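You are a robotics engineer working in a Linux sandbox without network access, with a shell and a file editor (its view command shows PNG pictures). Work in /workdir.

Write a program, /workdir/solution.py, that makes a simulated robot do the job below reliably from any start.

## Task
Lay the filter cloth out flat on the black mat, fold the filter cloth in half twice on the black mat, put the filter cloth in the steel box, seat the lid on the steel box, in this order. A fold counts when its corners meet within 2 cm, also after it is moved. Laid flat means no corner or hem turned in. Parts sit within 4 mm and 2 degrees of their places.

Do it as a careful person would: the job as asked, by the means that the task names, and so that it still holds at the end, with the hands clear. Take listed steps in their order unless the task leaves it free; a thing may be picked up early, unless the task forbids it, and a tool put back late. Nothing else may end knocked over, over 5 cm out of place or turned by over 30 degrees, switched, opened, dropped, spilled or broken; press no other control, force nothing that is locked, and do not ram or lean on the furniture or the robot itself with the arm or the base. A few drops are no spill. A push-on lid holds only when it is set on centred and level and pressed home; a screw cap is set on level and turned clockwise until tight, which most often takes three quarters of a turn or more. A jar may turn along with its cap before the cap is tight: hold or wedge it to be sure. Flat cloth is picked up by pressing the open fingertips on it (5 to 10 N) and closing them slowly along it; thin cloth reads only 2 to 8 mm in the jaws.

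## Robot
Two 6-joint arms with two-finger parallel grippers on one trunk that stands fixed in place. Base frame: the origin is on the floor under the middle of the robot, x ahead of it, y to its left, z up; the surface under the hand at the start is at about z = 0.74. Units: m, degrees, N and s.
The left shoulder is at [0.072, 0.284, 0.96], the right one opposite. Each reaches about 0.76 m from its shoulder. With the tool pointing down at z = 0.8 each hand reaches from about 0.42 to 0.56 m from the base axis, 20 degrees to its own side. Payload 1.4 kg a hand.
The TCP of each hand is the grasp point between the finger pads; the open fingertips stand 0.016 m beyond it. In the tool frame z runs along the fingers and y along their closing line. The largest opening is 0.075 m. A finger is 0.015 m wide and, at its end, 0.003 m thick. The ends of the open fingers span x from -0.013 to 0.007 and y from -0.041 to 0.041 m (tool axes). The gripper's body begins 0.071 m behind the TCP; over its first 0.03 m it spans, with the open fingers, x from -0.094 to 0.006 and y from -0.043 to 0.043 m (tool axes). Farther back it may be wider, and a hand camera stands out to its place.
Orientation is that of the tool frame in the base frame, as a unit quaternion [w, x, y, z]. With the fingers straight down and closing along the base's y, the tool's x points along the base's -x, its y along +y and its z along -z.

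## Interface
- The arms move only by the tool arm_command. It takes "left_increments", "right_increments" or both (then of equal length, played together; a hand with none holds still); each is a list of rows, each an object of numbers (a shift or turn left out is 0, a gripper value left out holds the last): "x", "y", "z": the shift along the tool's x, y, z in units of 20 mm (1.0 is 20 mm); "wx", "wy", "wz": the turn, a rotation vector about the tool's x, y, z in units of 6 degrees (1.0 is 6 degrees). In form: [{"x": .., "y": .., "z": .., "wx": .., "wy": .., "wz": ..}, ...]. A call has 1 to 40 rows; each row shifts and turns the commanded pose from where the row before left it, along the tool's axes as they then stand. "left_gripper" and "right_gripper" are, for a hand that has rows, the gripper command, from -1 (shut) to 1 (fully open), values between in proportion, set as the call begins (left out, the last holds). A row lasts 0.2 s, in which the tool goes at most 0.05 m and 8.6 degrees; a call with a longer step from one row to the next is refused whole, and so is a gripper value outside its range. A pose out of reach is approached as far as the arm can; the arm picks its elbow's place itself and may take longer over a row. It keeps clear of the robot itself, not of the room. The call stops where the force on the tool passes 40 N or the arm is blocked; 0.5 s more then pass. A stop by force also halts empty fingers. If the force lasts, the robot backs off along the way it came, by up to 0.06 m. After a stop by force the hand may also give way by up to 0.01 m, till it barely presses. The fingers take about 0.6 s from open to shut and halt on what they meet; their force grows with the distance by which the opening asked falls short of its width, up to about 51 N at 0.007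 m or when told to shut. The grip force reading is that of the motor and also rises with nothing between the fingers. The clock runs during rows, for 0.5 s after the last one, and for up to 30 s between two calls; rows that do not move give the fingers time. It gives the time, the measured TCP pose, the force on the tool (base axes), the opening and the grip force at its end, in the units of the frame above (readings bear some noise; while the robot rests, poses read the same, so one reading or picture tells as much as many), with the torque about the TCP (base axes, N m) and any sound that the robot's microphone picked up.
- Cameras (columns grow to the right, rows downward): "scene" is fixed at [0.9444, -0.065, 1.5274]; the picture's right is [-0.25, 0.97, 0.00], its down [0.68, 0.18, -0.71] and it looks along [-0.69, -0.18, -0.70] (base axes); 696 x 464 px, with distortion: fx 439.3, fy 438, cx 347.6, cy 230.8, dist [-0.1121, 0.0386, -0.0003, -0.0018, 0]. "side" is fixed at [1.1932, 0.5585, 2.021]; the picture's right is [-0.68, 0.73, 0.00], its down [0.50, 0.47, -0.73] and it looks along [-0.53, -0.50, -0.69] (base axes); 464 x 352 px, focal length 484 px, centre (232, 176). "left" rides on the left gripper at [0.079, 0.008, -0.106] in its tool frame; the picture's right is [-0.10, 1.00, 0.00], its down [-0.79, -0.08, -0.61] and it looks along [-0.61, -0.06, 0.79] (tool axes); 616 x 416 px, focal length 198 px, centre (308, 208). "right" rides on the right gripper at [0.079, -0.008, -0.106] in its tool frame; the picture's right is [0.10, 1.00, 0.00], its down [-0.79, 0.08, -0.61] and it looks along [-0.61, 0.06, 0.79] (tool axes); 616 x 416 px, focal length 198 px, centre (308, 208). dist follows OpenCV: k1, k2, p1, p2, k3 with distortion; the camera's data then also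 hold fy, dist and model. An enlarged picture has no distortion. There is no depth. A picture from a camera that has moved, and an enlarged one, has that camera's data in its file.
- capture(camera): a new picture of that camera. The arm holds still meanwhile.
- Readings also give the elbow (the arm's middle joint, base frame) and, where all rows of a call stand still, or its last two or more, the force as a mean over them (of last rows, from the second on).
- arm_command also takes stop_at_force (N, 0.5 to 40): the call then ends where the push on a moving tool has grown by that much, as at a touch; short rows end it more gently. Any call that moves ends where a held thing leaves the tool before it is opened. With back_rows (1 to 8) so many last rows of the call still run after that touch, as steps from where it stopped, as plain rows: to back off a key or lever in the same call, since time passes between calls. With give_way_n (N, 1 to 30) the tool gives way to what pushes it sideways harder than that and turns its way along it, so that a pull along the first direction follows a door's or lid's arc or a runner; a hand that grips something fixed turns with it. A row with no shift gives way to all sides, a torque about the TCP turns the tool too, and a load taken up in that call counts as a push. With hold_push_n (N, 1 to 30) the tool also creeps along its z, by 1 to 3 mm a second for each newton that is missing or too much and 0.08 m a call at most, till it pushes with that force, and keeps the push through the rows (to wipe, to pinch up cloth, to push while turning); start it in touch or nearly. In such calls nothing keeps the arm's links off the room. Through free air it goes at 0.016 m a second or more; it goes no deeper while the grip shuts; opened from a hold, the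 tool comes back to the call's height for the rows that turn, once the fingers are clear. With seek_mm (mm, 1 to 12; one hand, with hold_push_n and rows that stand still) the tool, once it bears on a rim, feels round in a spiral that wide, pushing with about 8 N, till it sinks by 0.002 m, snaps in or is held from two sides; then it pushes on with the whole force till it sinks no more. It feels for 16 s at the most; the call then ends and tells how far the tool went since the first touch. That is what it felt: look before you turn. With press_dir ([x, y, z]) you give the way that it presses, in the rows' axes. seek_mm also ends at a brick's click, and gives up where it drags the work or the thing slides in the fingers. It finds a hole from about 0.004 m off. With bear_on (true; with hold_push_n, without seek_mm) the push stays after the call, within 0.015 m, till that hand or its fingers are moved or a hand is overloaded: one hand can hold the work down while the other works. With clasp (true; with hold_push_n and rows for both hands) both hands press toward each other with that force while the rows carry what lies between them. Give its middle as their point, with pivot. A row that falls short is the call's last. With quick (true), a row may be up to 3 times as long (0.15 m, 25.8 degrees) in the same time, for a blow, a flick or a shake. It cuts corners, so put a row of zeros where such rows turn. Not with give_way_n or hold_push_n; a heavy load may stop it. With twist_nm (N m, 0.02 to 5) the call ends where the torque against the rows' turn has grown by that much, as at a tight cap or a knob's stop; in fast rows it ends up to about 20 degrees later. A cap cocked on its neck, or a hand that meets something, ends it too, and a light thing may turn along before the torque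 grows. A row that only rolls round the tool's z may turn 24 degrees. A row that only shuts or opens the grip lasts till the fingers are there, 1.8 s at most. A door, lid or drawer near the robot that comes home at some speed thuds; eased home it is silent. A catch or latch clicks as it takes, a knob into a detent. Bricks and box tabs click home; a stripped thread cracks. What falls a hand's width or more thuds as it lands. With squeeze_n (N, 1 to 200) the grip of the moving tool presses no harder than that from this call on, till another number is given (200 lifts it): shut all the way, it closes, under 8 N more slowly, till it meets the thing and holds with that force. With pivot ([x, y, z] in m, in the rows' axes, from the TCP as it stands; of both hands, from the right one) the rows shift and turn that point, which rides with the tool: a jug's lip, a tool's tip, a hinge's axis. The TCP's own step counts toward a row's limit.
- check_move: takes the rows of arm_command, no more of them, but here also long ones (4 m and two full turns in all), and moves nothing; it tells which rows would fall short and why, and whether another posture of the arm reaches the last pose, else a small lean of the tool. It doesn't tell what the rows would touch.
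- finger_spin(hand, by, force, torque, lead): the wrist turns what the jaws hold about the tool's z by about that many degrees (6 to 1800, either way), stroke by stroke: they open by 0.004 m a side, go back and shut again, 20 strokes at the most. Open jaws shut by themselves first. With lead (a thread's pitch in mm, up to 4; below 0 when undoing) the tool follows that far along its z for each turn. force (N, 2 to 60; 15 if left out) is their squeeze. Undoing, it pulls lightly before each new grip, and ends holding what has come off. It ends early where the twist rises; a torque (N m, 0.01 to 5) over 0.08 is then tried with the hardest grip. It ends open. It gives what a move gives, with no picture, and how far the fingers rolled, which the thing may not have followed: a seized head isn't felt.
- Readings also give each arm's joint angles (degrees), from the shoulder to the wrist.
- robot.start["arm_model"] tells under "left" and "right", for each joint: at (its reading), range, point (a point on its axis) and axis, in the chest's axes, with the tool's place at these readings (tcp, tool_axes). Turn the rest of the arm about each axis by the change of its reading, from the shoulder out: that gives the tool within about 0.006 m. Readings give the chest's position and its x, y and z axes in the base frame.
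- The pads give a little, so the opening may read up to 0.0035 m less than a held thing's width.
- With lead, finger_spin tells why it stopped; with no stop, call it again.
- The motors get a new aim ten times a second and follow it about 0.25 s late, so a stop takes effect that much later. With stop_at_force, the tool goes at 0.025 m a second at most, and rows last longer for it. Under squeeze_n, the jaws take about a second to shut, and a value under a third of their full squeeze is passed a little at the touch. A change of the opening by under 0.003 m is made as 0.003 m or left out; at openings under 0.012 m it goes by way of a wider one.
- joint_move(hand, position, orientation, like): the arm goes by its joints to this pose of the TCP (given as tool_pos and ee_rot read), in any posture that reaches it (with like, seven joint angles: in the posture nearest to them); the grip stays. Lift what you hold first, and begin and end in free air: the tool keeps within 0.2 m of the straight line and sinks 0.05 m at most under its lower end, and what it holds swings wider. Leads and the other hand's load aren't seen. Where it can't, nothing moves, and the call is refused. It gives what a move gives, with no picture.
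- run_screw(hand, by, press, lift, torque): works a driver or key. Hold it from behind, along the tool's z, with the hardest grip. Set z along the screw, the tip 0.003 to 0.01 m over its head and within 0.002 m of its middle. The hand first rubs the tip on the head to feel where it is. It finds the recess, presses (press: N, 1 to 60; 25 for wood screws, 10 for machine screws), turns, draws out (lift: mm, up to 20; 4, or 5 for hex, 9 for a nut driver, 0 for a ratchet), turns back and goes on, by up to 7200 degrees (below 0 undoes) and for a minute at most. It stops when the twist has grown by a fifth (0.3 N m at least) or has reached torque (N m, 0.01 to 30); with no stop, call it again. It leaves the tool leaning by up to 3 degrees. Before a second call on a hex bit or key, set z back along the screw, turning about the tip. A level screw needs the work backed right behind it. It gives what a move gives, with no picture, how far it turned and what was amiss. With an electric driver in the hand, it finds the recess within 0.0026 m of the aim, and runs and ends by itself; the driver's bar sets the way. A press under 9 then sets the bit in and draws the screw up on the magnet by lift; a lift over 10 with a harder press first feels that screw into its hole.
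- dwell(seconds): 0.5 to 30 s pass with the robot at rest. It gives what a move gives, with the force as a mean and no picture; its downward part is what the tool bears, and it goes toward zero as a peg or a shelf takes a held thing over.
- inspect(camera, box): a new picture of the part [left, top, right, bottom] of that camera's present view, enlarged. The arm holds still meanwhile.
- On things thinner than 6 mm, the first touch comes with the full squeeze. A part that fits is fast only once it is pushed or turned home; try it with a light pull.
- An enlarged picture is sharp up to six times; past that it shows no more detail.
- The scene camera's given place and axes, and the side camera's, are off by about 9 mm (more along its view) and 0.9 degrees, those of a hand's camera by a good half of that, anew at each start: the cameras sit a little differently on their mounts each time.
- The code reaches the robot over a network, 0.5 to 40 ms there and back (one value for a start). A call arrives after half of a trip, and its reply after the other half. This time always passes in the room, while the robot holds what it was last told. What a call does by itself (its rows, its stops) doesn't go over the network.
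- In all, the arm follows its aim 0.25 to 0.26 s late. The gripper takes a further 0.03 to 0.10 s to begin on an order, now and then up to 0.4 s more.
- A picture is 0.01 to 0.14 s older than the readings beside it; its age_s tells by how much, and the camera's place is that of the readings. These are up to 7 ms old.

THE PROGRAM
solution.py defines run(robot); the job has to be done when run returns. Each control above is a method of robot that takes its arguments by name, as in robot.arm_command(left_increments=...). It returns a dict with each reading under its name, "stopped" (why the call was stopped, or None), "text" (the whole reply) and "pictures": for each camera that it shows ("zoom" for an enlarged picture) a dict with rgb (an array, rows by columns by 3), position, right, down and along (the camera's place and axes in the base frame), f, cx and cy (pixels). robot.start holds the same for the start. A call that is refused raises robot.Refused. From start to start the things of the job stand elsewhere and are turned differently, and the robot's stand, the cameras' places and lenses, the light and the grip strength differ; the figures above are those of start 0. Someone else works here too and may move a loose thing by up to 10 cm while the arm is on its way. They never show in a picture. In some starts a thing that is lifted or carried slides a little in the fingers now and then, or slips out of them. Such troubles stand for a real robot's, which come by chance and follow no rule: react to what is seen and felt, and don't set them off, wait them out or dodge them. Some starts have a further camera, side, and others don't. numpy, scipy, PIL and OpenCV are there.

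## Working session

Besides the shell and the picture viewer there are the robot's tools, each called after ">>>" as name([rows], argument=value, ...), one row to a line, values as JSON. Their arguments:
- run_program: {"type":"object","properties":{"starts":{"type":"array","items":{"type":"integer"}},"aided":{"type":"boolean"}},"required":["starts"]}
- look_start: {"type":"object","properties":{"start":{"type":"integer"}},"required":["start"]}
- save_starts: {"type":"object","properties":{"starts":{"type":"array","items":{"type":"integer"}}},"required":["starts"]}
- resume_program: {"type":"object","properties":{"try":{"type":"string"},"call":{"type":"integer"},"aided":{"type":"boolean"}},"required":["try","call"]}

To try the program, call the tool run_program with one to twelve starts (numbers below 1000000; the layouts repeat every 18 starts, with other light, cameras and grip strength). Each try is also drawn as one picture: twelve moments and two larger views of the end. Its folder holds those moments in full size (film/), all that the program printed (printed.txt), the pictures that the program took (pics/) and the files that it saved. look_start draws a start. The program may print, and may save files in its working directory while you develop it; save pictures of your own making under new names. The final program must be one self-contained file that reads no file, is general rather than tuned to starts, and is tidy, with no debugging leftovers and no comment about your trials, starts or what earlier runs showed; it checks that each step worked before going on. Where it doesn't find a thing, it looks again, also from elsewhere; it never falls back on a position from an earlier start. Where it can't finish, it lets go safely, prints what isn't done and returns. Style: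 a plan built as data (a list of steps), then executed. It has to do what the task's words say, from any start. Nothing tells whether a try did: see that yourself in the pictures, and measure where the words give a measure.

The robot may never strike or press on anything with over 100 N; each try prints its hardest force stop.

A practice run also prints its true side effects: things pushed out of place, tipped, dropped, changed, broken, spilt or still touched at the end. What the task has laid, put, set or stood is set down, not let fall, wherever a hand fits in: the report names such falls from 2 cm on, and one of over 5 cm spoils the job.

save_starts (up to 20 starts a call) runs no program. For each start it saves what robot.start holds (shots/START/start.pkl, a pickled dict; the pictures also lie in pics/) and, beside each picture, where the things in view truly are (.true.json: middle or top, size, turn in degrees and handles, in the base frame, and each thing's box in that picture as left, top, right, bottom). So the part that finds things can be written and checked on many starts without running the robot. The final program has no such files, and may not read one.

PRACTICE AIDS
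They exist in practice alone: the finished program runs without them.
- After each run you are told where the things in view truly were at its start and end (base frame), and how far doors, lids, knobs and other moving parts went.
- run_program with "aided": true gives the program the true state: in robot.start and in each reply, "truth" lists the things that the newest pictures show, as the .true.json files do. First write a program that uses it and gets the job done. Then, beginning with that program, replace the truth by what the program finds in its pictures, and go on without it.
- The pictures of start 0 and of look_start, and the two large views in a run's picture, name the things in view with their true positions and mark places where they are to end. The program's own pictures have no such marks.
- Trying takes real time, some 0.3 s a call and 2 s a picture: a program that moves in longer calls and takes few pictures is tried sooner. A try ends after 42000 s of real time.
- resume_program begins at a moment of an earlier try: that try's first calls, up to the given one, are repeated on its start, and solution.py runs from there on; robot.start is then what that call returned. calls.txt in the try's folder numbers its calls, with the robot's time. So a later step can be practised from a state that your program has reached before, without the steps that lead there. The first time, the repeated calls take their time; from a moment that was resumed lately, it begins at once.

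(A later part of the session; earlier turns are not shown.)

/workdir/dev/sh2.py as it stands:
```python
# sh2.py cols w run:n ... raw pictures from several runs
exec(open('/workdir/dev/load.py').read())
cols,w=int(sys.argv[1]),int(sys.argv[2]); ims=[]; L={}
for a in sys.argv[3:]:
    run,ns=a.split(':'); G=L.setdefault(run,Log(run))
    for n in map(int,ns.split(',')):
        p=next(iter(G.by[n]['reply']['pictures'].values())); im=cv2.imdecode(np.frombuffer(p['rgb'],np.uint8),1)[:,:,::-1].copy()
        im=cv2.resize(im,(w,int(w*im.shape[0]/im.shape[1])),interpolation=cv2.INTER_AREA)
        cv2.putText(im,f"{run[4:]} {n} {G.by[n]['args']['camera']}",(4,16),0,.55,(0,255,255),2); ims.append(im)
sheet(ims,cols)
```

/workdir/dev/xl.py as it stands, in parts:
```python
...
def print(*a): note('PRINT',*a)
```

View /workdir/dev/t.png

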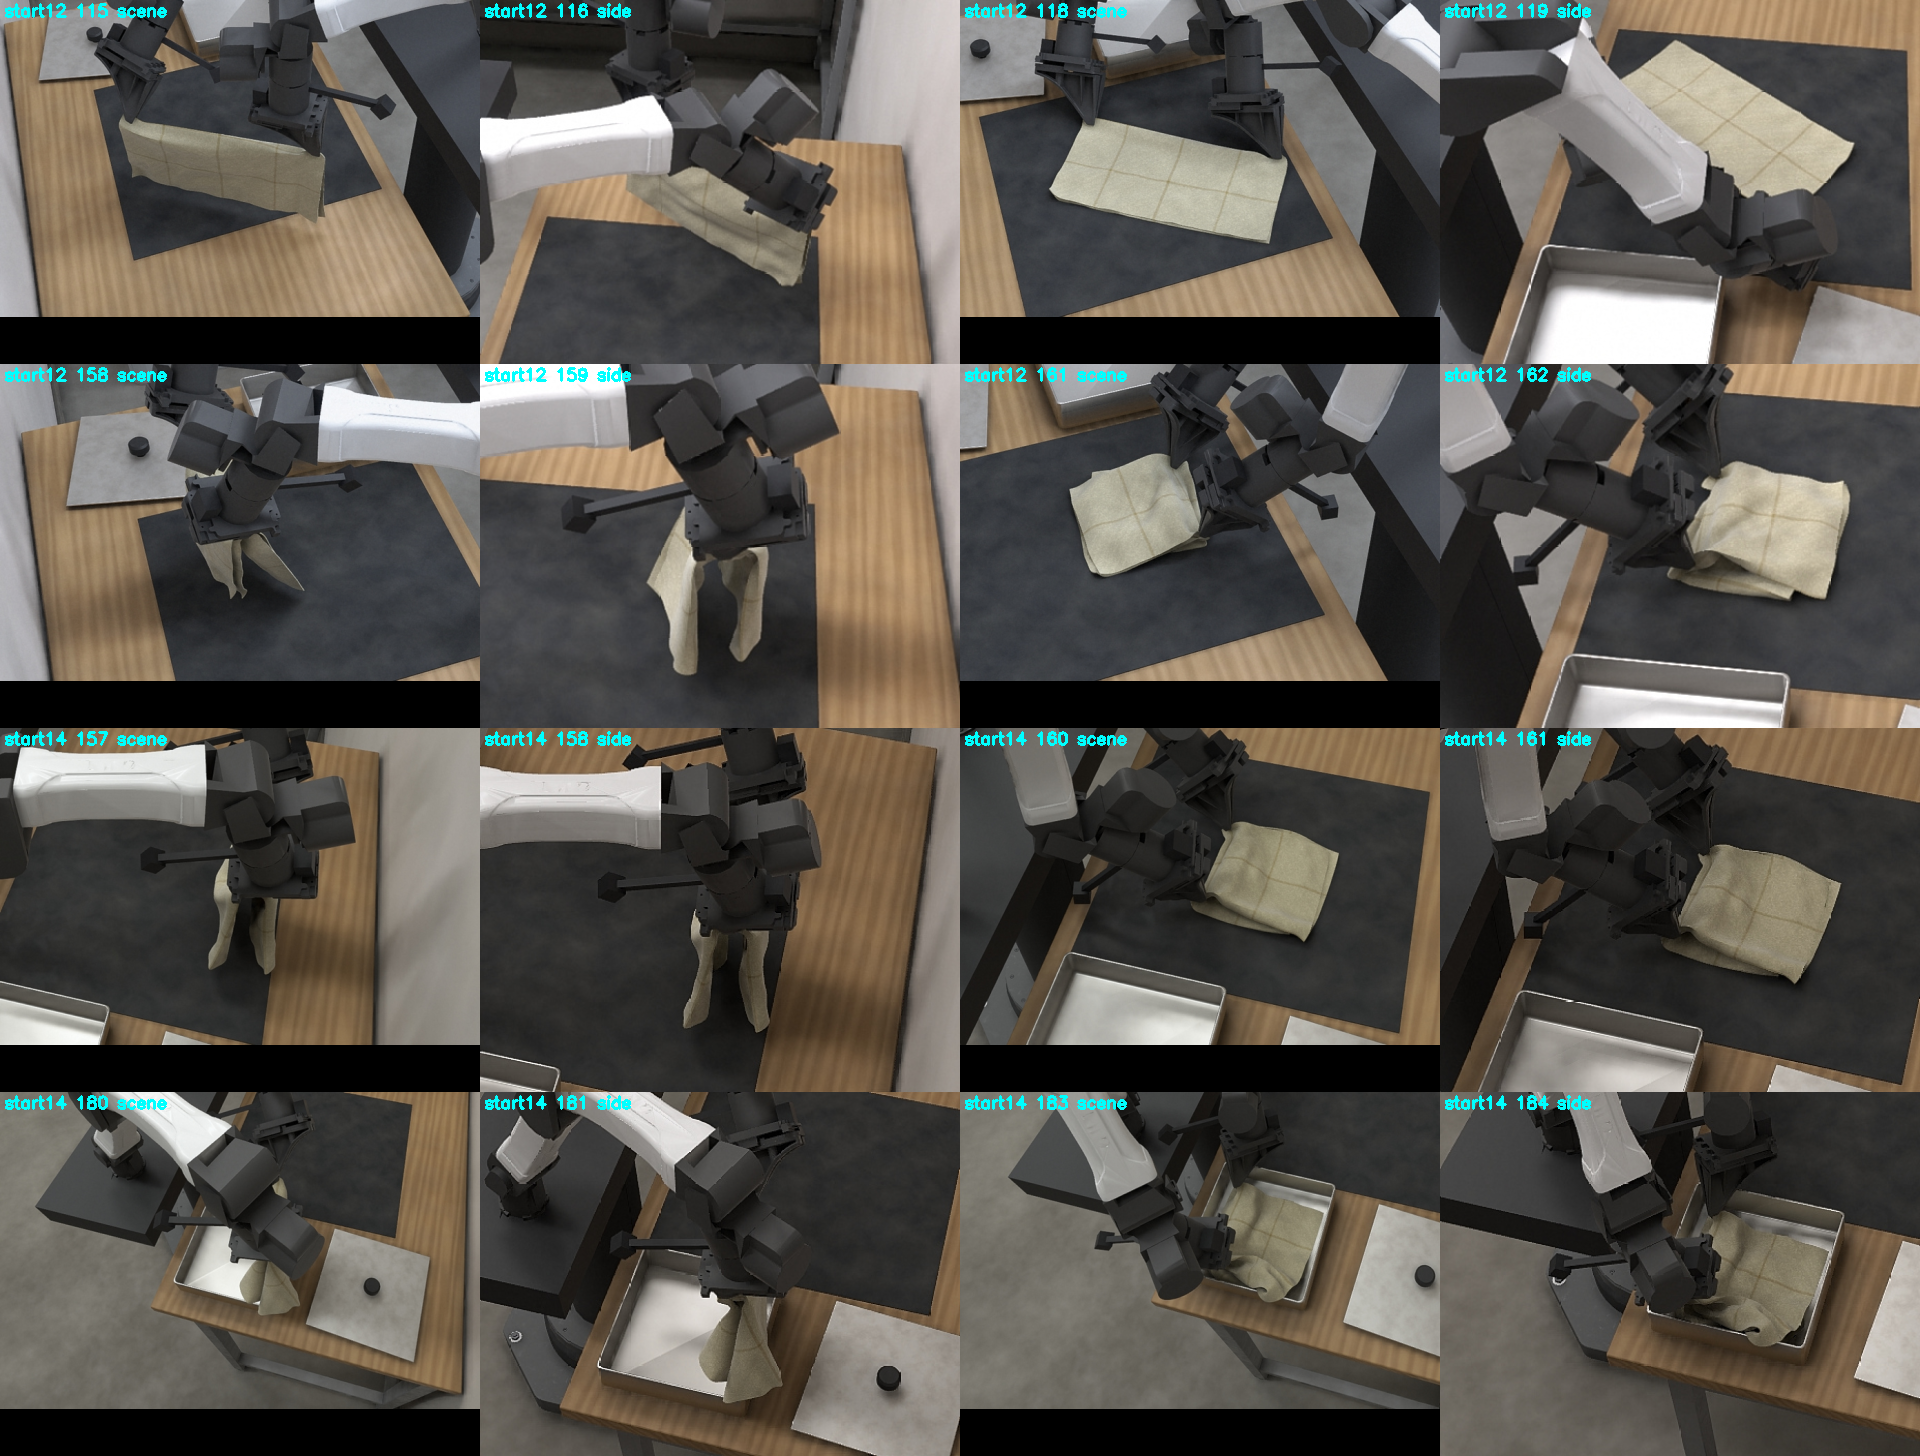

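```bash
cd /workdir && cat > dev/pn.py <<'E'
import pickle,sys
D=pickle.load(open(f'/workdir/runs/{sys.argv[1]}/log.pkl','rb'))
print(' '.join(f"{e['n']}{e['name'][0]}{e['args'].get('camera')[:2]}" for e in D['log'] if int(sys.argv[2])<=e['n']<=int(sys.argv[3]) and e['reply'].get('pictures')))
E
python3 dev/pn.py 020_start1 215 282; python3 dev/pn.py 020_start12 150 184; python3 dev/pn.py 024_start8 178 206;  python3 dev/pn.py 024_start15 100 135
```

```text
216isc 217isi 221cle 222cri 223isc 224isi 225isc 226isi 228cle 229cri 235ile 236iri 237cle 238cri 244isc 245isi 250cle 251cri 252isc 253isi 254isc 255isi 257cri 263iri 264cri 266iri 267isc 268isi 269cle 271isc 272isi 277cle 278cri 279isc 280isi 282isc
152cle 153cri 154isc 155isi 156isc 157isi 159cle 160cri 166ile 167iri 168cle 169cri 173isc 174isi 178cle 179cri 180isc 181isi 182isc 183isi
179isc 180isi 182isc 183isi 187cle 188cri 189isc 190isi 191isc 192isi 194cle 195cri 199cle 200cri 204cle 205cri
100cri 104cle 105cri 109cri 113ile 114iri 117isc 118isi 120isc 121isi 125cle 126cri 127isc 128isi 129isc 130isi 133csc
```

```bash
cd /workdir && python3 dev/sh2.py 4 480 020_start1:235,236,237,238,244,245,252,253,263,271,272,279 020_start12:166,167,173,174
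```

```text
(no output)
```

View /workdir/dev/t.png

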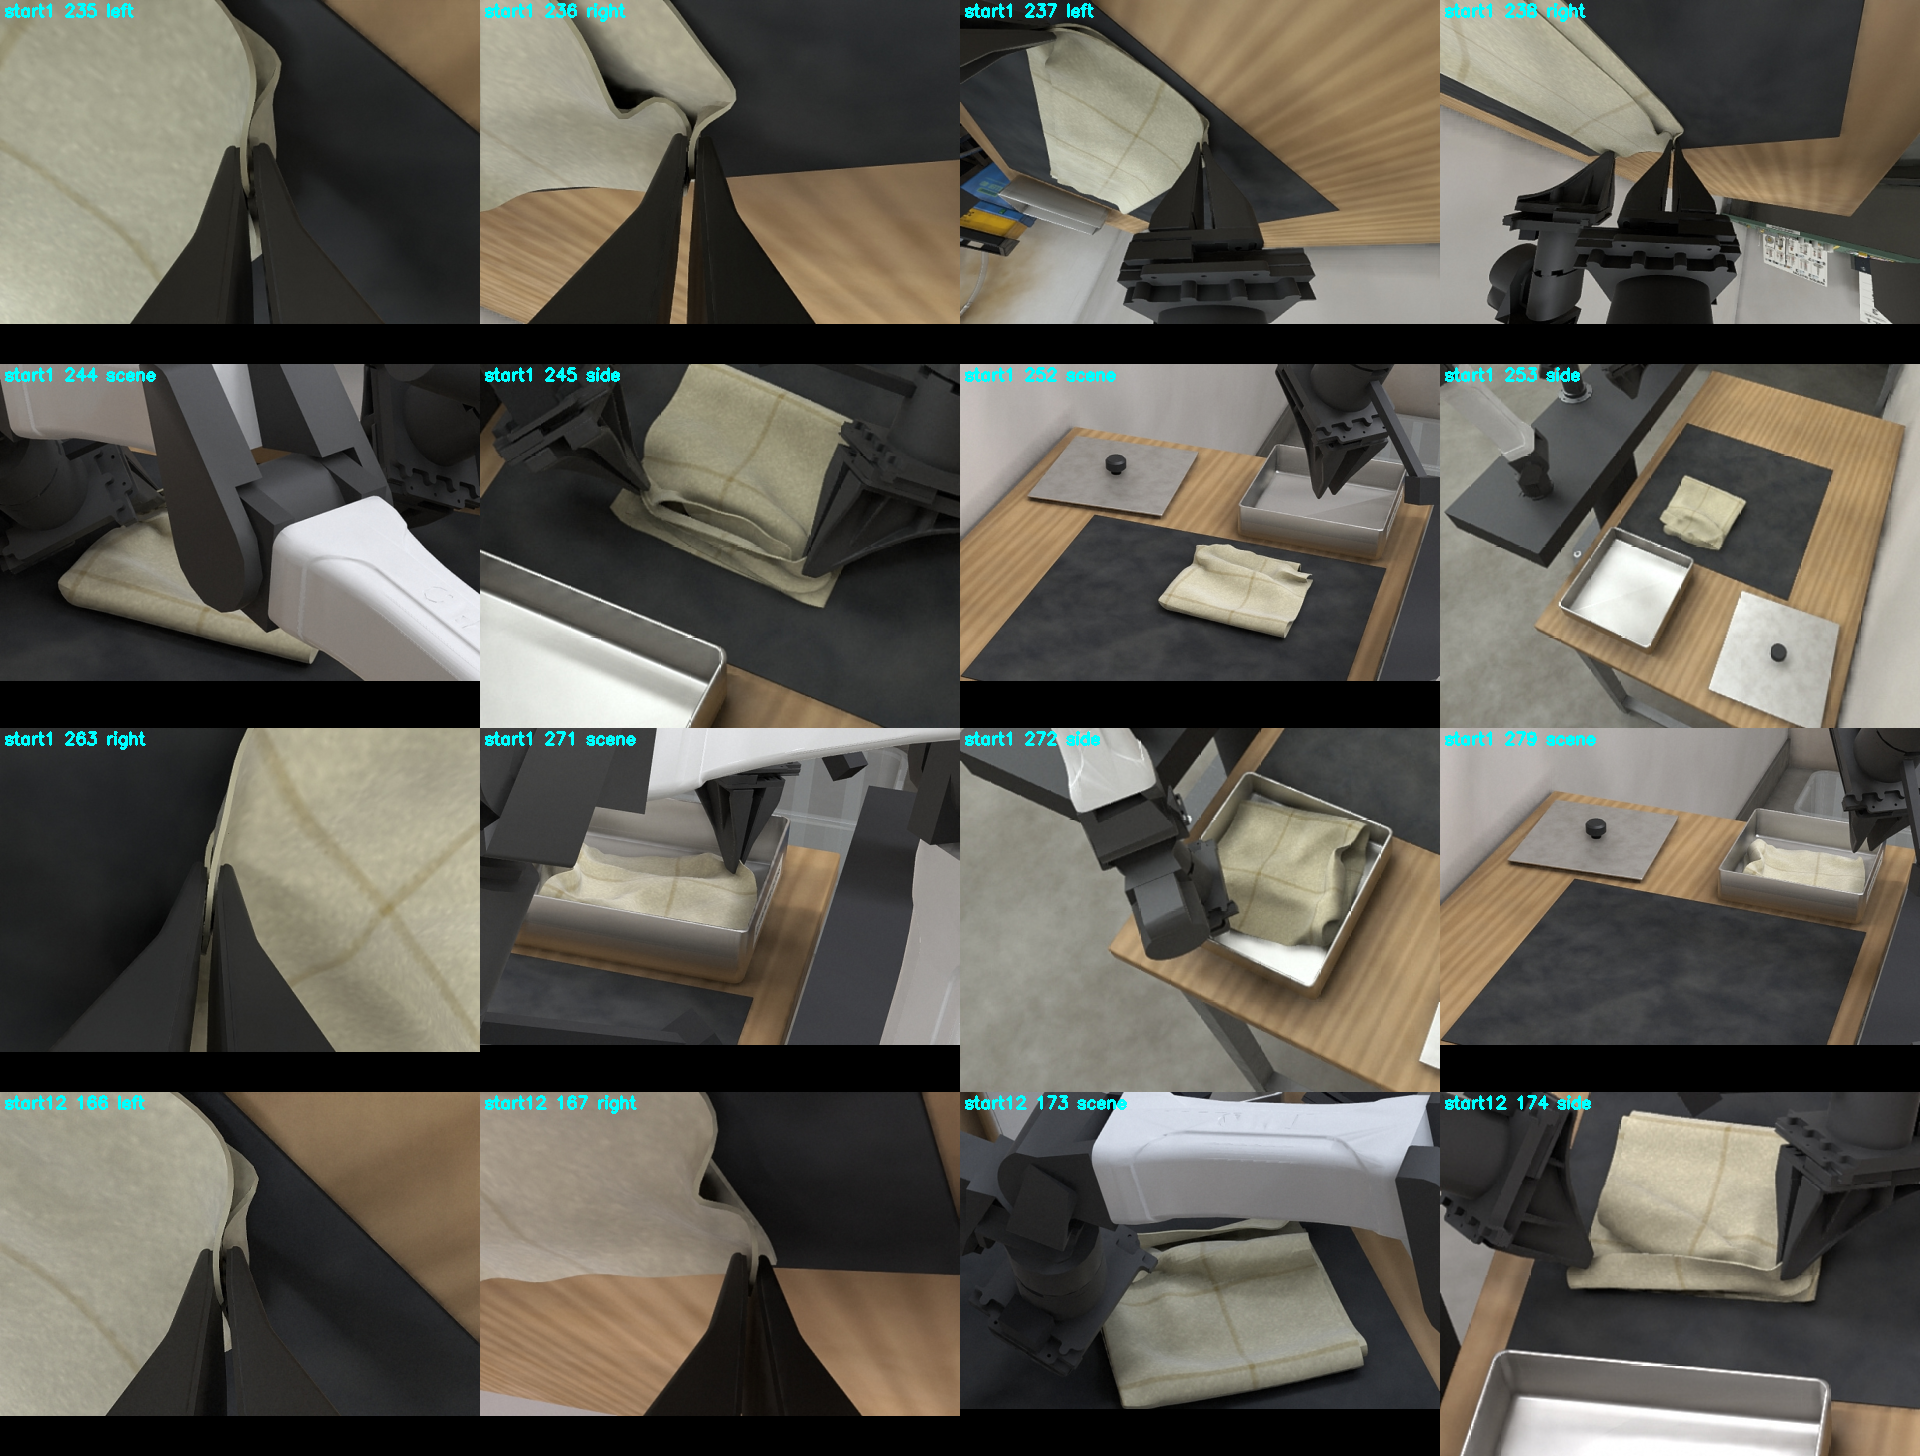

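```bash
cd /workdir && cat dev/x15.py; cat dev/dry15.py; cat dev/fake.py | head -60; cat dev/load.py
```

```text
exec_x13=None
def flat_truth(job):
    t=fresh_truth('filter cloth'); C=to_mat(SPY[0],t['own_corners']); D=np.sort([norm(C[i]-C[j]) for i in range(4) for j in range(i)])
    note('flaw',float(flaw(job.cloth,job.site)))
    return t['lies_open']>=.97 and D[0]>.3 and job.cloth.quad(job.site.ahead) is not None
def attempt(job,name,act,focus,look=True):
    note('####',name,1); ok=True
    try: act(job)
    except (Failed,job.rig.robot.Refused) as e: print(f'{name}: {e}'); ok=False
    if look or not ok: free_hands(job); job.look(focus)
    return ok
def corners_now():
    return to_mat(SPY[0],fresh_truth('filter cloth')['own_corners'])-[0,0,MAT_Z]
def pinch_trials(job,trials):
    rig=job.rig; hand=rig.left
    end=line_ends(job,direction(rad(-110)),2)[0]; b=end.inward; l=left_of(b)
    rig.travel({rig.right:park_pose(rig.right)})
    for off,press,opening,inset,tilt in trials:
        class P(LinePinch):
            def place(s): s.middle=s.pinch=s.xy+inset*s.bisector; s.lean,s.opening=0.0,opening
        xy=job.cloth.crossing(end.xy+off*l,b)
        opts=[s for s in scoop_options(hand,End(xy,b),2,(tilt,),(90,),P) if direction(s.facing)@b>0] or scoop_options(hand,End(xy,b),2,(0,),(90,),P)
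        if not opts: note('no pose',off); continue
        s=opts[0]; s.press=press
        rig.travel({hand:s.pose(.05)},openings={hand:opening})
        C0=corners_now(); F=np.array([np.r_[l,0],np.r_[b,0],UP]).T; order=np.lexsort((C0[:,2],(C0[:,:2]-end.xy)@l<0))
        rig.line({hand:[s.pose(.012)]},rows=3); rig.settle([hand],.002)
        rig.line({hand:[s.pose(-.001)]},speed=.03,loads={hand:hand.bearing(-2*UP)})
        rig.play({hand:[hand.q]*3},loads={hand:hand.bearing(-press*UP)})
        z0,f0,at0=hand.tip[2]-MAT_Z,hand.force[2],(hand.tip[:2]-xy)@b
        rig.grip({hand:0.0},rows=int(opening/JAW_SPEED/ROW_TIME)+3,squeeze_n=45)
        here=hand.tip[:2]; w=hand.width; C1=corners_now()
        rig.line({hand:[s.pose(.05,here)]},speed=.08)
        n=SPY[0].n+1; rig.fixed_views([hand.tip-.03*UP],.07); C2=corners_now()
        note('TRIAL',f'off{off*1e3:.0f} press{press} open{opening*1e3:.0f} inset{inset*1e3:.0f}({at0*1e3:.0f}) tilt{np.degrees(s.tilt)*np.sign(direction(s.facing)@b):.0f} z{z0*1e3:.1f} F{f0:.0f} w{w*1e4:.0f}/{hand.width*1e4:.0f} pic{n}','hem',((C0-np.r_[xy,0])@F)[order][:,1:],'closed',((C1-C0)@F)[order][:,0],'lifted',((C2-C0)@F)[order][:,0])
        rig.line({hand:[s.pose(.002,here)]},speed=.08,loads={hand:hand.bearing(-2.5*UP)})
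        rig.grip({hand:opening+.004},rows=5)
        rig.line({hand:[s.pose(.05,here)]},speed=.1)
def lay_trials(job,trials):
    rig,site=job.rig,job.site
    ends=line_ends(job,direction(rad(-110)),2)
    s=min(scoop_options(rig.left,ends[0],2,(0,),(0,),LineScoop),key=lambda s:abs(wrap(s.facing)))
    t=min(scoop_options(rig.right,ends[1],2,(28,),(90,),LinePinch),key=lambda s:abs(wrap(s.facing-rad(57))))
    note('gap',gap_between(s.balls,t.balls))
    grips=take(rig,[s,t],.015)
    if not grips: raise Failed('not taken')
    line=Line(grips); way=-site.ahead; end=site.xy(-.10,-.02)
    def go(stops,pitch,roll,speed):
        turned=wrap(heading(way)+np.pi/2-line.heading,np.pi); routes={g.hand:[g.hand.q] for g in grips}
        for xy,h,share,ps,rs in stops:
            along=direction(line.heading+share*turned)
            for g,side in zip(grips,(1,-1)):
                axes=tipped(way,rad(rs*(roll if side>0 else 45)))@about_z(share*turned)@tipped(g.bisector,-rad(pitch)*ps*(side>0))@g.leaning(1-ps*(pitch>0))
                routes[g.hand].append(g.hand.reach(at(xy+side*line.span/2*along,h),axes,routes[g.hand][-1]))
        if not rig.line({h:r[1:] for h,r in routes.items()},speed) or min(h.width for h in rig.hands)<HOLDING: raise Failed('lost')
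    def angles():
        A=rig.left.pose()[1]; u=np.r_[left_of(way),0]; x=A[:,0]*np.sign(A[0,0])
        return f'pitch{np.degrees(np.arcsin(abs(A[:,2]@u))):.0f} roll{np.degrees(np.arctan2(x[2],x[0])):.0f}'
    for k,(pitch,roll,drag) in enumerate(trials):
        top=end-(.2+drag)*way
        if k==0:
            go([(line.middle+sh*(top-line.middle),rise*.18,sh,ps,0) for sh,rise,ps in ((0,.3,.6),(0,.55,1),(.1,.8,1),(.4,1,1),(1,1,1))],pitch,roll,.14)
            line.span+=.02; go([(top,.18,1,1,0)],pitch,roll,.05); line.span=norm(rig.left.tip-rig.right.tip)+.004
        else: go([(end-.08*way,.12,1,1,.3),(end-.15*way,.18,1,1,0),(top,.18,1,1,0)],pitch,roll,.2)
        note('LAY',pitch,roll,drag,angles()); stage('hanging',grips,.15)
        go([(end-back*way,h,1,1,rs) for back,h,rs in ((.15+drag,.15,.1),(.095+drag,.105,.4),(.05+drag,.06,.8),(.02+drag/2,.04,1),(.005,.03,1))],pitch,roll,.12)
        note('   ',angles()); stage('laid',grips,.15)
    go([(end,.014,1,.5,.8)],pitch,roll,.05); stage('down',grips,.15)
    let_go(rig,rig.hands)
RIGHT_FLIP=0
PT=[[(0,12,.03,.016,30),(-.05,22,.03,.016,30),(-.1,12,.03,.004,30),(.04,22,.03,.016,0),(-.025,5,.03,.007,30),(-.075,12,.06,.016,0)],
    [(0,22,.03,.016,0),(-.05,5,.03,.004,30),(-.1,22,.06,.016,30),(.04,12,.03,.003,0),(-.025,12,.03,.002,42),(-.075,12,.02,.01,30)],
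    [(0,5,.03,.005,42),(-.05,12,.03,.0,0),(-.1,12,.03,.016,0),(.04,12,.045,.008,30),(-.025,22,.03,.004,30),(-.075,2,.03,.003,20)]]
LT=[[(50,45,.08),(70,45,.08),(50,20,.08),(50,70,.08),(50,45,.0)],[(70,30,.08),(35,45,.08),(0,45,.08),(70,45,.0),(70,45,.08)],[(35,45,.08),(50,0,.08),(50,45,.04),(85,20,.08),(50,45,.08)]]
def experiment(spy,rig,resumed):
    global TIME_LIMIT
    TIME_LIMIT=170
    n=layout(spy); k=[1,2,5,4,7,8,10,12,13,14,15,17,3,6,9,11,16,0].index(n); note(n,k)
    learn_arms(rig); job=Job(rig)
    if execute(job,PLAN[:2]+(PLAN[2]._replace(check=flat_truth),)): return
    if not attempt(job,'fold the cloth in half',fold_once,MAT_FOCUS): return
    if k%2: attempt(job,'fold the cloth in half again',lambda job:lay_trials(job,LT[k//2%3]),MAT_FOCUS)
    else: attempt(job,'fold the cloth in half again',lambda job:pinch_trials(job,PT[k//2%3]),MAT_FOCUS)
import sys
__name__='x'; exec(open('/workdir/dev/dry.py').read()); exec(open('/workdir/dev/x15.py').read())
def note(*a): print('    ',*a) if a[0] in('gap','LAY','no pose','   ') else None
corners_now=lambda:np.zeros((4,3)); SPY=[type('S',(),dict(n=0))]
for n in (1,2,7,12):
  for RIGHT_FLIP in (0,):
    r,rig=make(n); job=Job(rig); site=job.site; h=.159; print(n,RIGHT_FLIP); job.box,job.lid=rig.obstacles['box'],rig.obstacles['lid']; job.look(MAT_FOCUS)
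    way=direction(rad(-115)); end=np.maximum(site.xy(-0.02, 0.01), -0.025)+.08*way; l=left_of(way)*h
    job.cloth=NOW[0]=poly([end+l,end-l,end-l-way*h,end+l-way*h])
    if not RIGHT_FLIP: pinch_trials(job,PT[0]); r.report('pt'); job.look(MAT_FOCUS)
    lay_trials(job,LT[n%3][:3]); r.report('lt')
# offline dry run of solution.py: a perfect robot with the start's pictures
exec(open('/workdir/solution.py').read())
import sys
class Fake:
    Refused=Exception
    def __init__(s,n): s.start=pickle.load(open(f'/workdir/shots/{n}/start.pkl','rb')); import json; s.start['truth']=json.load(open(f'/workdir/shots/{n}/pics/000_scene.true.json'))['things']
r=Fake(int(sys.argv[1])); spy,rig,_=dev_rig(r)
L,R=rig.hands
for h in rig.hands:
    for xy in((0,.02),(-.08,.28)):
        p=watch_pose(h,np.array(xy)); print(h.name,p[0],np.degrees(h.joints(*p)))
    for f in (45,-135,0,135):
        for xy,hh in(((.2,.1),.35),((-.16,.1),0.01)):
            p=carry_pose(h,xy,hh,rad(f)); q=h.joints(*p); h.q=q; print(f,np.degrees(q),round(np.degrees(facing_of(h))),round(rig.plate_gap(h.balls(q)[-10:]),3))
import sys,pickle,json,time,glob
for f in sorted(glob.glob('/workdir/src/[a-y]_*.py')): exec(compile(open(f).read(),f,'exec'))
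np.set_printoptions(precision=3,suppress=True,linewidth=200)
class Log:
    """views of a logged run"""
    def __init__(s,name):
        s.D=pickle.load(open(f'/workdir/runs/{name}/log.pkl','rb')); s.log=s.D['log']; s.by={e['n']:e for e in s.log}
    def survey(s,n):
        k=min(k for k in s.D['states'] if k>=n); sv=Survey.__new__(Survey); sv.__dict__.update(pickle.loads(s.D['states'][k]['survey'])); sv.fixed={k:{**v,'rgb':np.zeros(v['rgb'],np.uint8)} for k,v in getattr(sv,'fixed',{}).items()}; return sv
    def pics(s): return [(e['n'],e['name'],e['args']['camera']) for e in s.log if e['name'] in('capture','inspect')]
    def view(s,n,register=True):
        e=s.by[n]; cam=e['args']['camera']; p=dict(next(iter(e['reply']['pictures'].values())))
        p['rgb']=cv2.imdecode(np.frombuffer(p['rgb'],np.uint8),1)[:,:,::-1]
        sv=s.survey(n); v=sv.view(cam,p)
        if cam in HANDS and register:
            if e['name']=='capture': v.registered=sv.register(v)
            else:
                m=max(k for k,nm,c in s.pics() if k<n and nm=='capture' and c==cam); w=s.view(m); v.place,v.axes=w.place,w.axes
        v.hidden=s.rig(n,sv).hidden(v)
        return v
    def rig(s,n,sv=None):
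        st=dict(s.D['start'])
        for e in s.log:
            if e['n']<=n: st.update({k:v for k,v in e['reply'].items() if k.startswith(('left_','right_'))})
        r=type('R',(),dict(start=st)); return Rig(r,sv or s.survey(n))
    def looks(s):
        'groups of pictures taken without a move between'
        out=[];cur=[]
        for e in s.log:
            if e['name'] in('capture','inspect'): cur.append(e['n'])
            elif cur: out.append(cur);cur=[]
        return out+([cur] if cur else [])
    def rounds(s):
        return [ns for ns in s.looks() if s.by[ns[0]]['name']=='inspect' and s.by[ns[-1]]['name']=='capture' and len(ns)>=3]
    def corners(s,ns):
        T=next((t for t in map(s.truth,ns) if t),None); return None if T is None else s.to_mat(T['own_corners'])
    def truth(s,n,name='filter cloth'):
        T=s.by[n]['reply'].get('truth') or []; return next((t for t in T if t['name']==name),None)
    def to_mat(s,p):
        m=s.D['extra']['mat'] if s.D.get('extra') else next(t for t in s.D['start']['truth'] if t['name']=='black mat')
        return (np.array(p,float)-[m['top'][0],m['top'][1],0])@about_z(rad(m['yaw']+90))
def sheet(ims,cols,out='/workdir/dev/t.png',w=None):
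    if w: ims=[cv2.resize(i,(w,int(round(w*i.shape[0]/i.shape[1]))),interpolation=cv2.INTER_AREA) for i in ims]
    H=max(i.shape[0] for i in ims); W=max(i.shape[1] for i in ims)
    ims=[np.pad(i,((0,H-i.shape[0]),(0,W-i.shape[1]),(0,0))) for i in ims]
    while len(ims)%cols: ims.append(np.zeros_like(ims[0]))
    cv2.imwrite(out,np.vstack([np.hstack(ims[k:k+cols]) for k in range(0,len(ims),cols)])[:,:,::-1])
def top(v,o=None,C=None,low=(-.26,-.24),high=(.24,.46),cs=True):
    g=TABLE_GRID; im=np.ascontiguousarray(g.draw(v,v.rgb,MAT_Z+.001).astype(np.uint8))
    P=lambda p:tuple(int(round(k)) for k in g.cell(p)[::-1])
    if o is not None and len(o.points):
        cv2.polylines(im,[np.int32(np.round(g.cell(o.points)[:,::-1]))],True,(0,255,0),1)
        for c in (o.corners if cs else []):
            cv2.line(im,P(c.xy),P(c.xy+.02*c.inward),(0,255,255),1); cv2.putText(im,f'{c.doubt:.0f}',P(c.xy-.015*c.inward),0,.45,(255,255,0) if c.doubt<4 else (0,200,255))
    if C is not None:
        for i,p in enumerate(C): cv2.circle(im,P(p),4,(255,0,0),1)
    a,b=g.cell(low).astype(int),g.cell(high).astype(int)
    return np.ascontiguousarray(im[a[0]:b[0],a[1]:b[1]])
```

```bash
cd /workdir && cat dev/dry.py; cat src/b_pictures.py | sed -n 1,110p; grep -n "def \|^class" src/c_survey.py src/j_lid.py src/f_steel_vision.py
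```

```text
# dry.py layout.. : kinematic dry run of the cloth steps with scripted outlines
exec(open('/workdir/dev/load.py').read())
VERB='-v' in sys.argv
def note(*a):
    if VERB or a[0] in('fold plan','box plan','knob tilt','folded'): print('   ',*a)
def stage(*a): pass
stage_lid=stage_box=stage_things=stage
exec([l for l in open('/workdir/dev/xl.py') if l.startswith('VARIANT')][0])
_hl=open('/workdir/src/h_cloth_steps.py').read().replace('if norm(left.tip - right.tip) < span + 0.018:','if norm(left.tip - right.tip) > 0.29:'); exec(compile(_hl,'h','exec'))
class Kin:
    Refused=RuntimeError
    def __init__(s,start):
        s.start=start; s.t=0; s.least=.008; s.q={h:rad(np.array(start[h+'_joint angles'])[[0,1,3,4,5,6]]-[0,0,0,0,90,0])*JOINT_SIGNS[h] for h in HANDS}; s.c={h:q.copy() for h,q in s.q.items()}; s.w=dict.fromkeys(HANDS,.075); s.rig=None; s.worst={}
    def reply(s):
        r=dict(stopped=None,text='',time_s=s.t)
        for h in HANDS:
            r[h+'_joint angles']=np.insert(np.degrees(s.q[h]*JOINT_SIGNS[h])+[0,0,0,0,90,0],2,0); r[h+'_grip_width']=s.w[h]; r[h+'_wrist_force']=np.zeros(3)
        return r
    def arm_command(s,**k):
        n=len(k.get('left_increments') or k['right_increments']); assert 0<n<=40; s.t+=.2*n+.5
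        import inspect; who='/'.join([f.function for f in inspect.stack(0) if f.function not in('arm_command','command','play','line','<module>')][:2])
        for i in range(n):
            for h in HANDS:
                if h+'_increments' in k:
                    row=k[h+'_increments'][i]; tcp,A=chain(s.c[h])[3:]; d=.02*np.array([row[a] for a in 'xyz']); w=rad(6)*np.array([row[a] for a in('wx','wy','wz')]); assert norm(d)<=.05 and norm(w)<=rad(8.6)
                    s.c[h]=solve_chain(tcp+A@d,A@turn(w)); st=stiction(s.q[h]); s.q[h]=np.clip(s.q[h],s.c[h]-st,s.c[h]+st)
            if min(x.pose(s.q[x.name])[0][2] for x in s.rig.hands)<MAT_Z-.004: continue
            B=[x.balls(s.q[x.name]) for x in s.rig.hands]
            for key,v in [('arms',gap_between(*B))]+[('crowd'+x.name[0],-x.crowding(s.q[x.name]).max()) for x in s.rig.hands]+[(nm,min(t.gaps(b).min() for b in B)) for nm,t in s.rig.obstacles.items()]: s.worst[key]=min(s.worst.get(key,(9,'')),(v,who+(f' {[int(s.rig.obstacles[key].gaps(b).argmin()) for b in B]}' if key in s.rig.obstacles else f' {s.rig.hands[key[-1]=="r"].crowding(s.q[HANDS[key[-1]=="r"]]).argmax()}' if key[0]=='c' else '')+f' {np.degrees(s.q[HANDS[key!="crowdl"]]).round()}'))
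        for h in HANDS:
            if h+'_gripper' in k: s.w[h]=max((k[h+'_gripper']+1)/2*.075,s.least)
        return s.reply()
    def dwell(s,seconds): s.t+=seconds; return s.reply()
    def report(s,tag): print(f'  {tag} t={s.t:.0f}',{k:(round(float(v)*1e3),w) for k,(v,w) in s.worst.items() if v<(-.004 if k[0]=='c' else .012)}); s.worst={}
def poly(P):
    m=np.zeros(TABLE_GRID.xy.shape[:2],np.uint8); cv2.fillPoly(m,[np.int32(TABLE_GRID.cell(np.array(P))[:,::-1]*16)],1,shift=4); return Outline(m)
NOW=[None]
def cloth_outline(v): return NOW[0]
Rig.look=Rig.zoom=Rig.glance=lambda s,*a:None
def printed_line(views,xy,*a): return xy
Rig.fixed_views=lambda s,*a:[]
def make(n):
    st=pickle.load(open(f'/workdir/shots/{n}/start.pkl','rb')); T={t['name']:t for t in json.load(open(f'/workdir/shots/{n}/pics/000_scene.true.json'))['things']}; m=T['black mat']
    sv=Survey(st,np.array(m['top'][:2]),rad(m['yaw']+90)); r=Kin(st); rig=r.rig=Rig(r,sv)
    sq=lambda t,*a:Square((np.array(t['centre'])-m['top'])@about_z(rad(m['yaw']+90)),rad(t['yaw']-m['yaw']),*a)
    rig.obstacles.update(box=sq(T['steel box'],.103,.048),lid=sq(T['steel lid'],.105,.008),knob=sq(T['steel lid'],.014,.035))
    return r,rig
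def rect(site,a,b,c,d): return poly([site.xy(a,c),site.xy(b,c),site.xy(b,d),site.xy(a,d)])
Rig.close_views=lambda s,*a:[]
def fit_lid(v,l): return l
def fit_box(v,b): return b
def hide(v,l): return v
def rim_shows(*a): return False
Rig.look=Rig.zoom=Rig.glance=lambda s,*a:None
def _look(s,focus):
    s.rig.travel({hand: watch_pose(hand, focus) for hand in s.rig.hands}); s.cloth=NOW[0]; s.track([])
Job.look=_look
if __name__=='__main__':
  for n in [int(a) for a in sys.argv[1:] if a[0]!='-']:
    r,rig=make(n); job=Job(rig); site=job.site; h=.159; print(n,site.middle); t0=time.time(); job.box,job.lid=rig.obstacles['box'],rig.obstacles['lid']
    def go(f,o,tag,focus=MAT_FOCUS):
        if o is not None: job.cloth=NOW[0]=o
        try: f(job)
        except Failed as e: print('  FAILED',e)
        free_hands(job); job.look(focus); r.report(tag)
    job.look(MAT_FOCUS); r.report('start')
    if not lid_aside(job):
        r.least=.031; go(park_lid,None,'park'); job.lid=parking_place(job); job.look(MAT_FOCUS); r.least=.008; print('  aside',lid_aside(job))
    if '-s' in sys.argv:
      go(spread_cloth,poly([(-.07,.26),(-.2,.37),(-.08,.45),(.02,.36)]),'trail')
      job.misses=3; go(spread_cloth,poly(job.box.middle+np.array([(-.07,.07),(-.07,-.07),(.07,-.07),(.07,.07)])),'anywhere')
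      for tag,o in (('tri',poly([(-.13,.28),(-.13,-.15),(.09,.07)])),('sq',rect(site,-h,h,-h,h))): go(spread_cloth,o,tag)
    def laid(end,way,long):
        l=left_of(way)*long/2; return poly([end+l,end-l,end-l-way*h,end+l-way*h])
    _t=Line.trail
    def trail(s,rig,end,way,path):
        _t(s,rig,end,way,path); LAID[:]=[end,way]
        print('     lay way',round(np.degrees(heading(way))),'end',end,'tilts',[round(np.degrees(g.tilt)) for g in s.grips],'face',[round(np.degrees(g.facing)) for g in s.grips],'q',*[np.degrees(g.hand.q).round() for g in s.grips])
    Line.trail=trail; LAID=[]
    for VARIANT['first'],VARIANT['regrip'] in (('pinch',1),('scoop',2)):
        go(fold_once,rect(site,-h,h,-h,h),'fold1 '+VARIANT['first']); go(fold_again,laid(*LAID,2*h),'fold2')
        go(box_cloth,laid(*LAID,h),'box',STEEL_FOCUS)
    Line.trail=_t
    if '-l' in sys.argv:
      r.least=.031; go(seat_lid,None,'lid',STEEL_FOCUS); job.lid=Square(job.box.middle,job.box.yaw,LID_HALF,LID_ON_BOX); job.look(STEEL_FOCUS); print('  seated',seated(job)); r.report('check'); go(seat_lid,None,'relid',STEEL_FOCUS)
    print('  cpu',round(time.time()-t0))


# ---------------------------------------------------------------- pictures

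WOOD_TINT = np.array([0.225, 0.33])
CLOTH_TINT = np.array([0.06, 0.18])
GRIPPER_TINT = np.array([0.035, 0.035])
GRIPPER_OUTLINE = np.array([[-0.36, -0.22], [-0.86, 0.40], [-0.62, 0.85], [-0.45, 1.1], [0.45, 1.1],
                            [0.62, 0.85], [0.86, 0.40], [0.36, -0.22]])


class View:
    """One picture with its lens and its camera's pose in the mat frame."""

    def __init__(self, camera, data):
        self.camera, self.rgb = camera, data['rgb']
        self.focal = np.array([data['f'], data.get('fy', data['f'])])
        self.centre = np.array([data['cx'], data['cy']])
        self.lens = np.array(data.get('dist', np.zeros(5)), float)
        self.read_place = np.array(data['position'], float)
        self.read_axes = Rotation.from_matrix(np.column_stack([data['right'], data['down'], data['along']])).as_matrix()
        self.place, self.axes = self.read_place, self.read_axes
        self.white = np.zeros(2)
        self.q, self.hidden = None, np.zeros(self.rgb.shape[:2], bool)
        self.logs = np.log(cv2.GaussianBlur(self.rgb.astype(np.float32), (0, 0), 0.8) + 4)

    def project(self, points, pose=None):
        place, axes = pose or (self.place, self.axes)
        local = (np.asarray(points, float) - place) @ axes
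        flat = local[..., :2] / np.maximum(local[..., 2:], 1e-3)
        if self.lens.any():
            k1, k2, p1, p2, k3 = self.lens
            x, y = flat[..., 0], flat[..., 1]
            r2 = np.minimum(x * x + y * y, 2.0)
            gain = 1 + k1 * r2 + k2 * r2 ** 2 + k3 * r2 ** 3
            flat = np.stack([x * gain + 2 * p1 * x * y + p2 * (r2 + 2 * x * x),
                             y * gain + p1 * (r2 + 2 * y * y) + 2 * p2 * x * y], -1)
        return flat * self.focal + self.centre

    def rays(self, pixels):
        pixels = np.asarray(pixels, float)
        flat = (pixels - self.centre) / self.focal
        if self.lens.any():
            flat = cv2.undistortPoints(flat.reshape(-1, 1, 2), np.eye(3), self.lens).reshape(flat.shape)
        return unit(np.concatenate([flat, np.ones_like(flat[..., :1])], -1) @ self.axes.T)

    def on_plane(self, pixels, z=MAT_Z):
        rays = self.rays(pixels)
        return self.place + rays * (z - self.place[2]) / np.minimum(rays[..., 2:], -1e-3)

    def inside(self, pixels, margin=1):
        height, width = self.rgb.shape[:2]
        return ((pixels > margin) & (pixels < np.array([width, height]) - margin)).all(-1)

    def sample(self, image, pixels):
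        return map_coordinates(image, [pixels[..., 1] - 0.5, pixels[..., 0] - 0.5], order=1, mode='nearest')

    def tint(self):
        """Log colour ratios red/green and green/blue, free of the camera's colour cast."""
        return self.logs[..., :2] - self.logs[..., 1:] - self.white.astype(np.float32)

    def wood(self):
        tint = self.tint()
        return (tint[..., 0] > 0.145) & (tint[..., 1] > 0.22) & (tint[..., 0] < 0.36) & (tint[..., 1] < 0.5)

    def grey(self):
        return (np.abs(self.tint() - 0.015) < 0.085).all(-1)

    def clear_of_gripper(self):
        """False where a hand camera may see its own gripper."""
        mask = np.ones(self.rgb.shape[:2], np.uint8)
        if self.q is not None:
            cv2.fillPoly(mask, [np.int32(GRIPPER_OUTLINE * self.focal + self.centre)], 0)
        return mask > 0


class Grid:
    """A raster on a level plane; rows run along x and columns along y."""

    def __init__(self, low, high, step):
        self.low, self.step = np.array(low, float), step
        self.xy = np.stack(np.meshgrid(*[np.arange(a, b, step) for a, b in zip(low, high)], indexing='ij'), -1)

    def cell(self, xy):
        return (np.asarray(xy)[..., :2] - self.low) / self.step

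    def place(self, cell):
        return self.low + np.asarray(cell) * self.step

    def draw(self, view, image, z=MAT_Z, outside=0.0):
        """The image as it would look from straight above, were all of it at height z."""
        points = np.concatenate([self.xy, np.full_like(self.xy[..., :1], z)], -1)
        pixels = (view.project(points) - 0.5).astype(np.float32)
        return cv2.remap(image.astype(np.float32), pixels[..., 0], pixels[..., 1], cv2.INTER_LINEAR,
                         borderValue=(outside,) * 3)

    def read(self, image, xy):
        cell = self.cell(xy)
        return map_coordinates(image.astype(np.float32), [cell[..., 0], cell[..., 1]], order=1, mode='nearest')


def find_mat(view):
    """The mat's middle and turn in the base frame, and the camera's colour cast."""
    grid = Grid((-0.5, -1.2), (1.4, 1.0), 0.01)
    tints = grid.draw(view, view.tint(), outside=-9)[45:135, 50:180].reshape(-1, 2)
    counts, a, b = np.histogram2d(*tints.T, bins=30, range=[[0.05, 0.45], [0.15, 0.55]])
    i, j = np.unravel_index(cv2.GaussianBlur(counts, (0, 0), 1).argmax(), counts.shape)
    view.white = view.white + np.array([a[i:i + 2].mean(), b[j:j + 2].mean()]) - WOOD_TINT
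    wood = view.wood()
    dark = view.grey() & (view.logs[..., 1] < np.median(view.logs[..., 1][wood]) - 0.4)
src/c_survey.py:9:def robust_fit(residuals, covariance, guess, noise):
src/c_survey.py:22:class Survey:
src/c_survey.py:25:    def __init__(self, start, mat_middle, mat_turn):
src/c_survey.py:46:    def stand(self, x=None):
src/c_survey.py:50:    def foot_pose(self, name, x=None):
src/c_survey.py:56:    def tool_pose(self, name, q, x=None):
src/c_survey.py:62:    def joints_for(self, name, tcp, axes):
src/c_survey.py:66:    def mount_pose(self, name, x=None):
src/c_survey.py:70:    def camera_pose(self, view, x):
src/c_survey.py:79:    def view(self, camera, data):
src/c_survey.py:89:    def slopes(self, function, names):
src/c_survey.py:97:    def absorb(self, slopes, before, change, after):
src/c_survey.py:103:    def register(self, view):
src/c_survey.py:107:        def deviation(x):
src/c_survey.py:111:        def pose(change):
src/c_survey.py:128:            def residuals(trial):
src/c_survey.py:140:    def register_fingers(self, name, views):
src/c_survey.py:145:        def ends(x):
src/j_lid.py:12:def overhead_pose(hand, square, quarter):
src/j_lid.py:21:def knob_joints(hand, lid, axes, back=0.0, rise=0.0):
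src/j_lid.py:25:def knob_axes(hand, lid, goals):
src/j_lid.py:38:class Carried:
src/j_lid.py:41:    def __init__(self, hand, lid):
src/j_lid.py:45:    def fix(self, lid):
src/j_lid.py:51:    def joints(self, xy, height, yaw):
src/j_lid.py:55:    def expected(self):
src/j_lid.py:62:    def held(self):
src/j_lid.py:65:    def move(self, rig, stops, speed, **extras):
src/j_lid.py:70:    def look(self, views):
src/j_lid.py:80:    def set_down(self, rig, place):
src/j_lid.py:89:def take_lid(job, goals):
src/j_lid.py:116:def leave_knob(rig):
src/j_lid.py:125:def parking_place(job):
src/j_lid.py:131:def lid_aside(job):
src/j_lid.py:137:def park_lid(job):
src/j_lid.py:142:def bring_over_box(job, carried, beside):
src/j_lid.py:164:def seat_lid(job):
src/j_lid.py:187:def seated(job):
src/f_steel_vision.py:12:def mean_over(image, offsets):
src/f_steel_vision.py:21:def edge_field(views, height):
src/f_steel_vision.py:34:def search_square(views, half, height, yaws, bonus):
src/f_steel_vision.py:50:def knob_likeness(views, height):
src/f_steel_vision.py:64:def side_profiles(view, square):
src/f_steel_vision.py:81:def rim_brightness(colours, pixel):
src/f_steel_vision.py:88:def rim_offset(colours, pixel, reach):
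src/f_steel_vision.py:93:def plate_offset(colours, pixel, reach):
src/f_steel_vision.py:101:def fit_square(views, square, offset_in, play=0.0005):
src/f_steel_vision.py:120:def fit_lid(views, lid):
src/f_steel_vision.py:124:def fit_box(views, box):
src/f_steel_vision.py:128:def find_lid(views):
src/f_steel_vision.py:144:def find_box(views, lid):
src/f_steel_vision.py:152:def rim_shows(view, lid):
src/f_steel_vision.py:162:def hide(views, lid):
```

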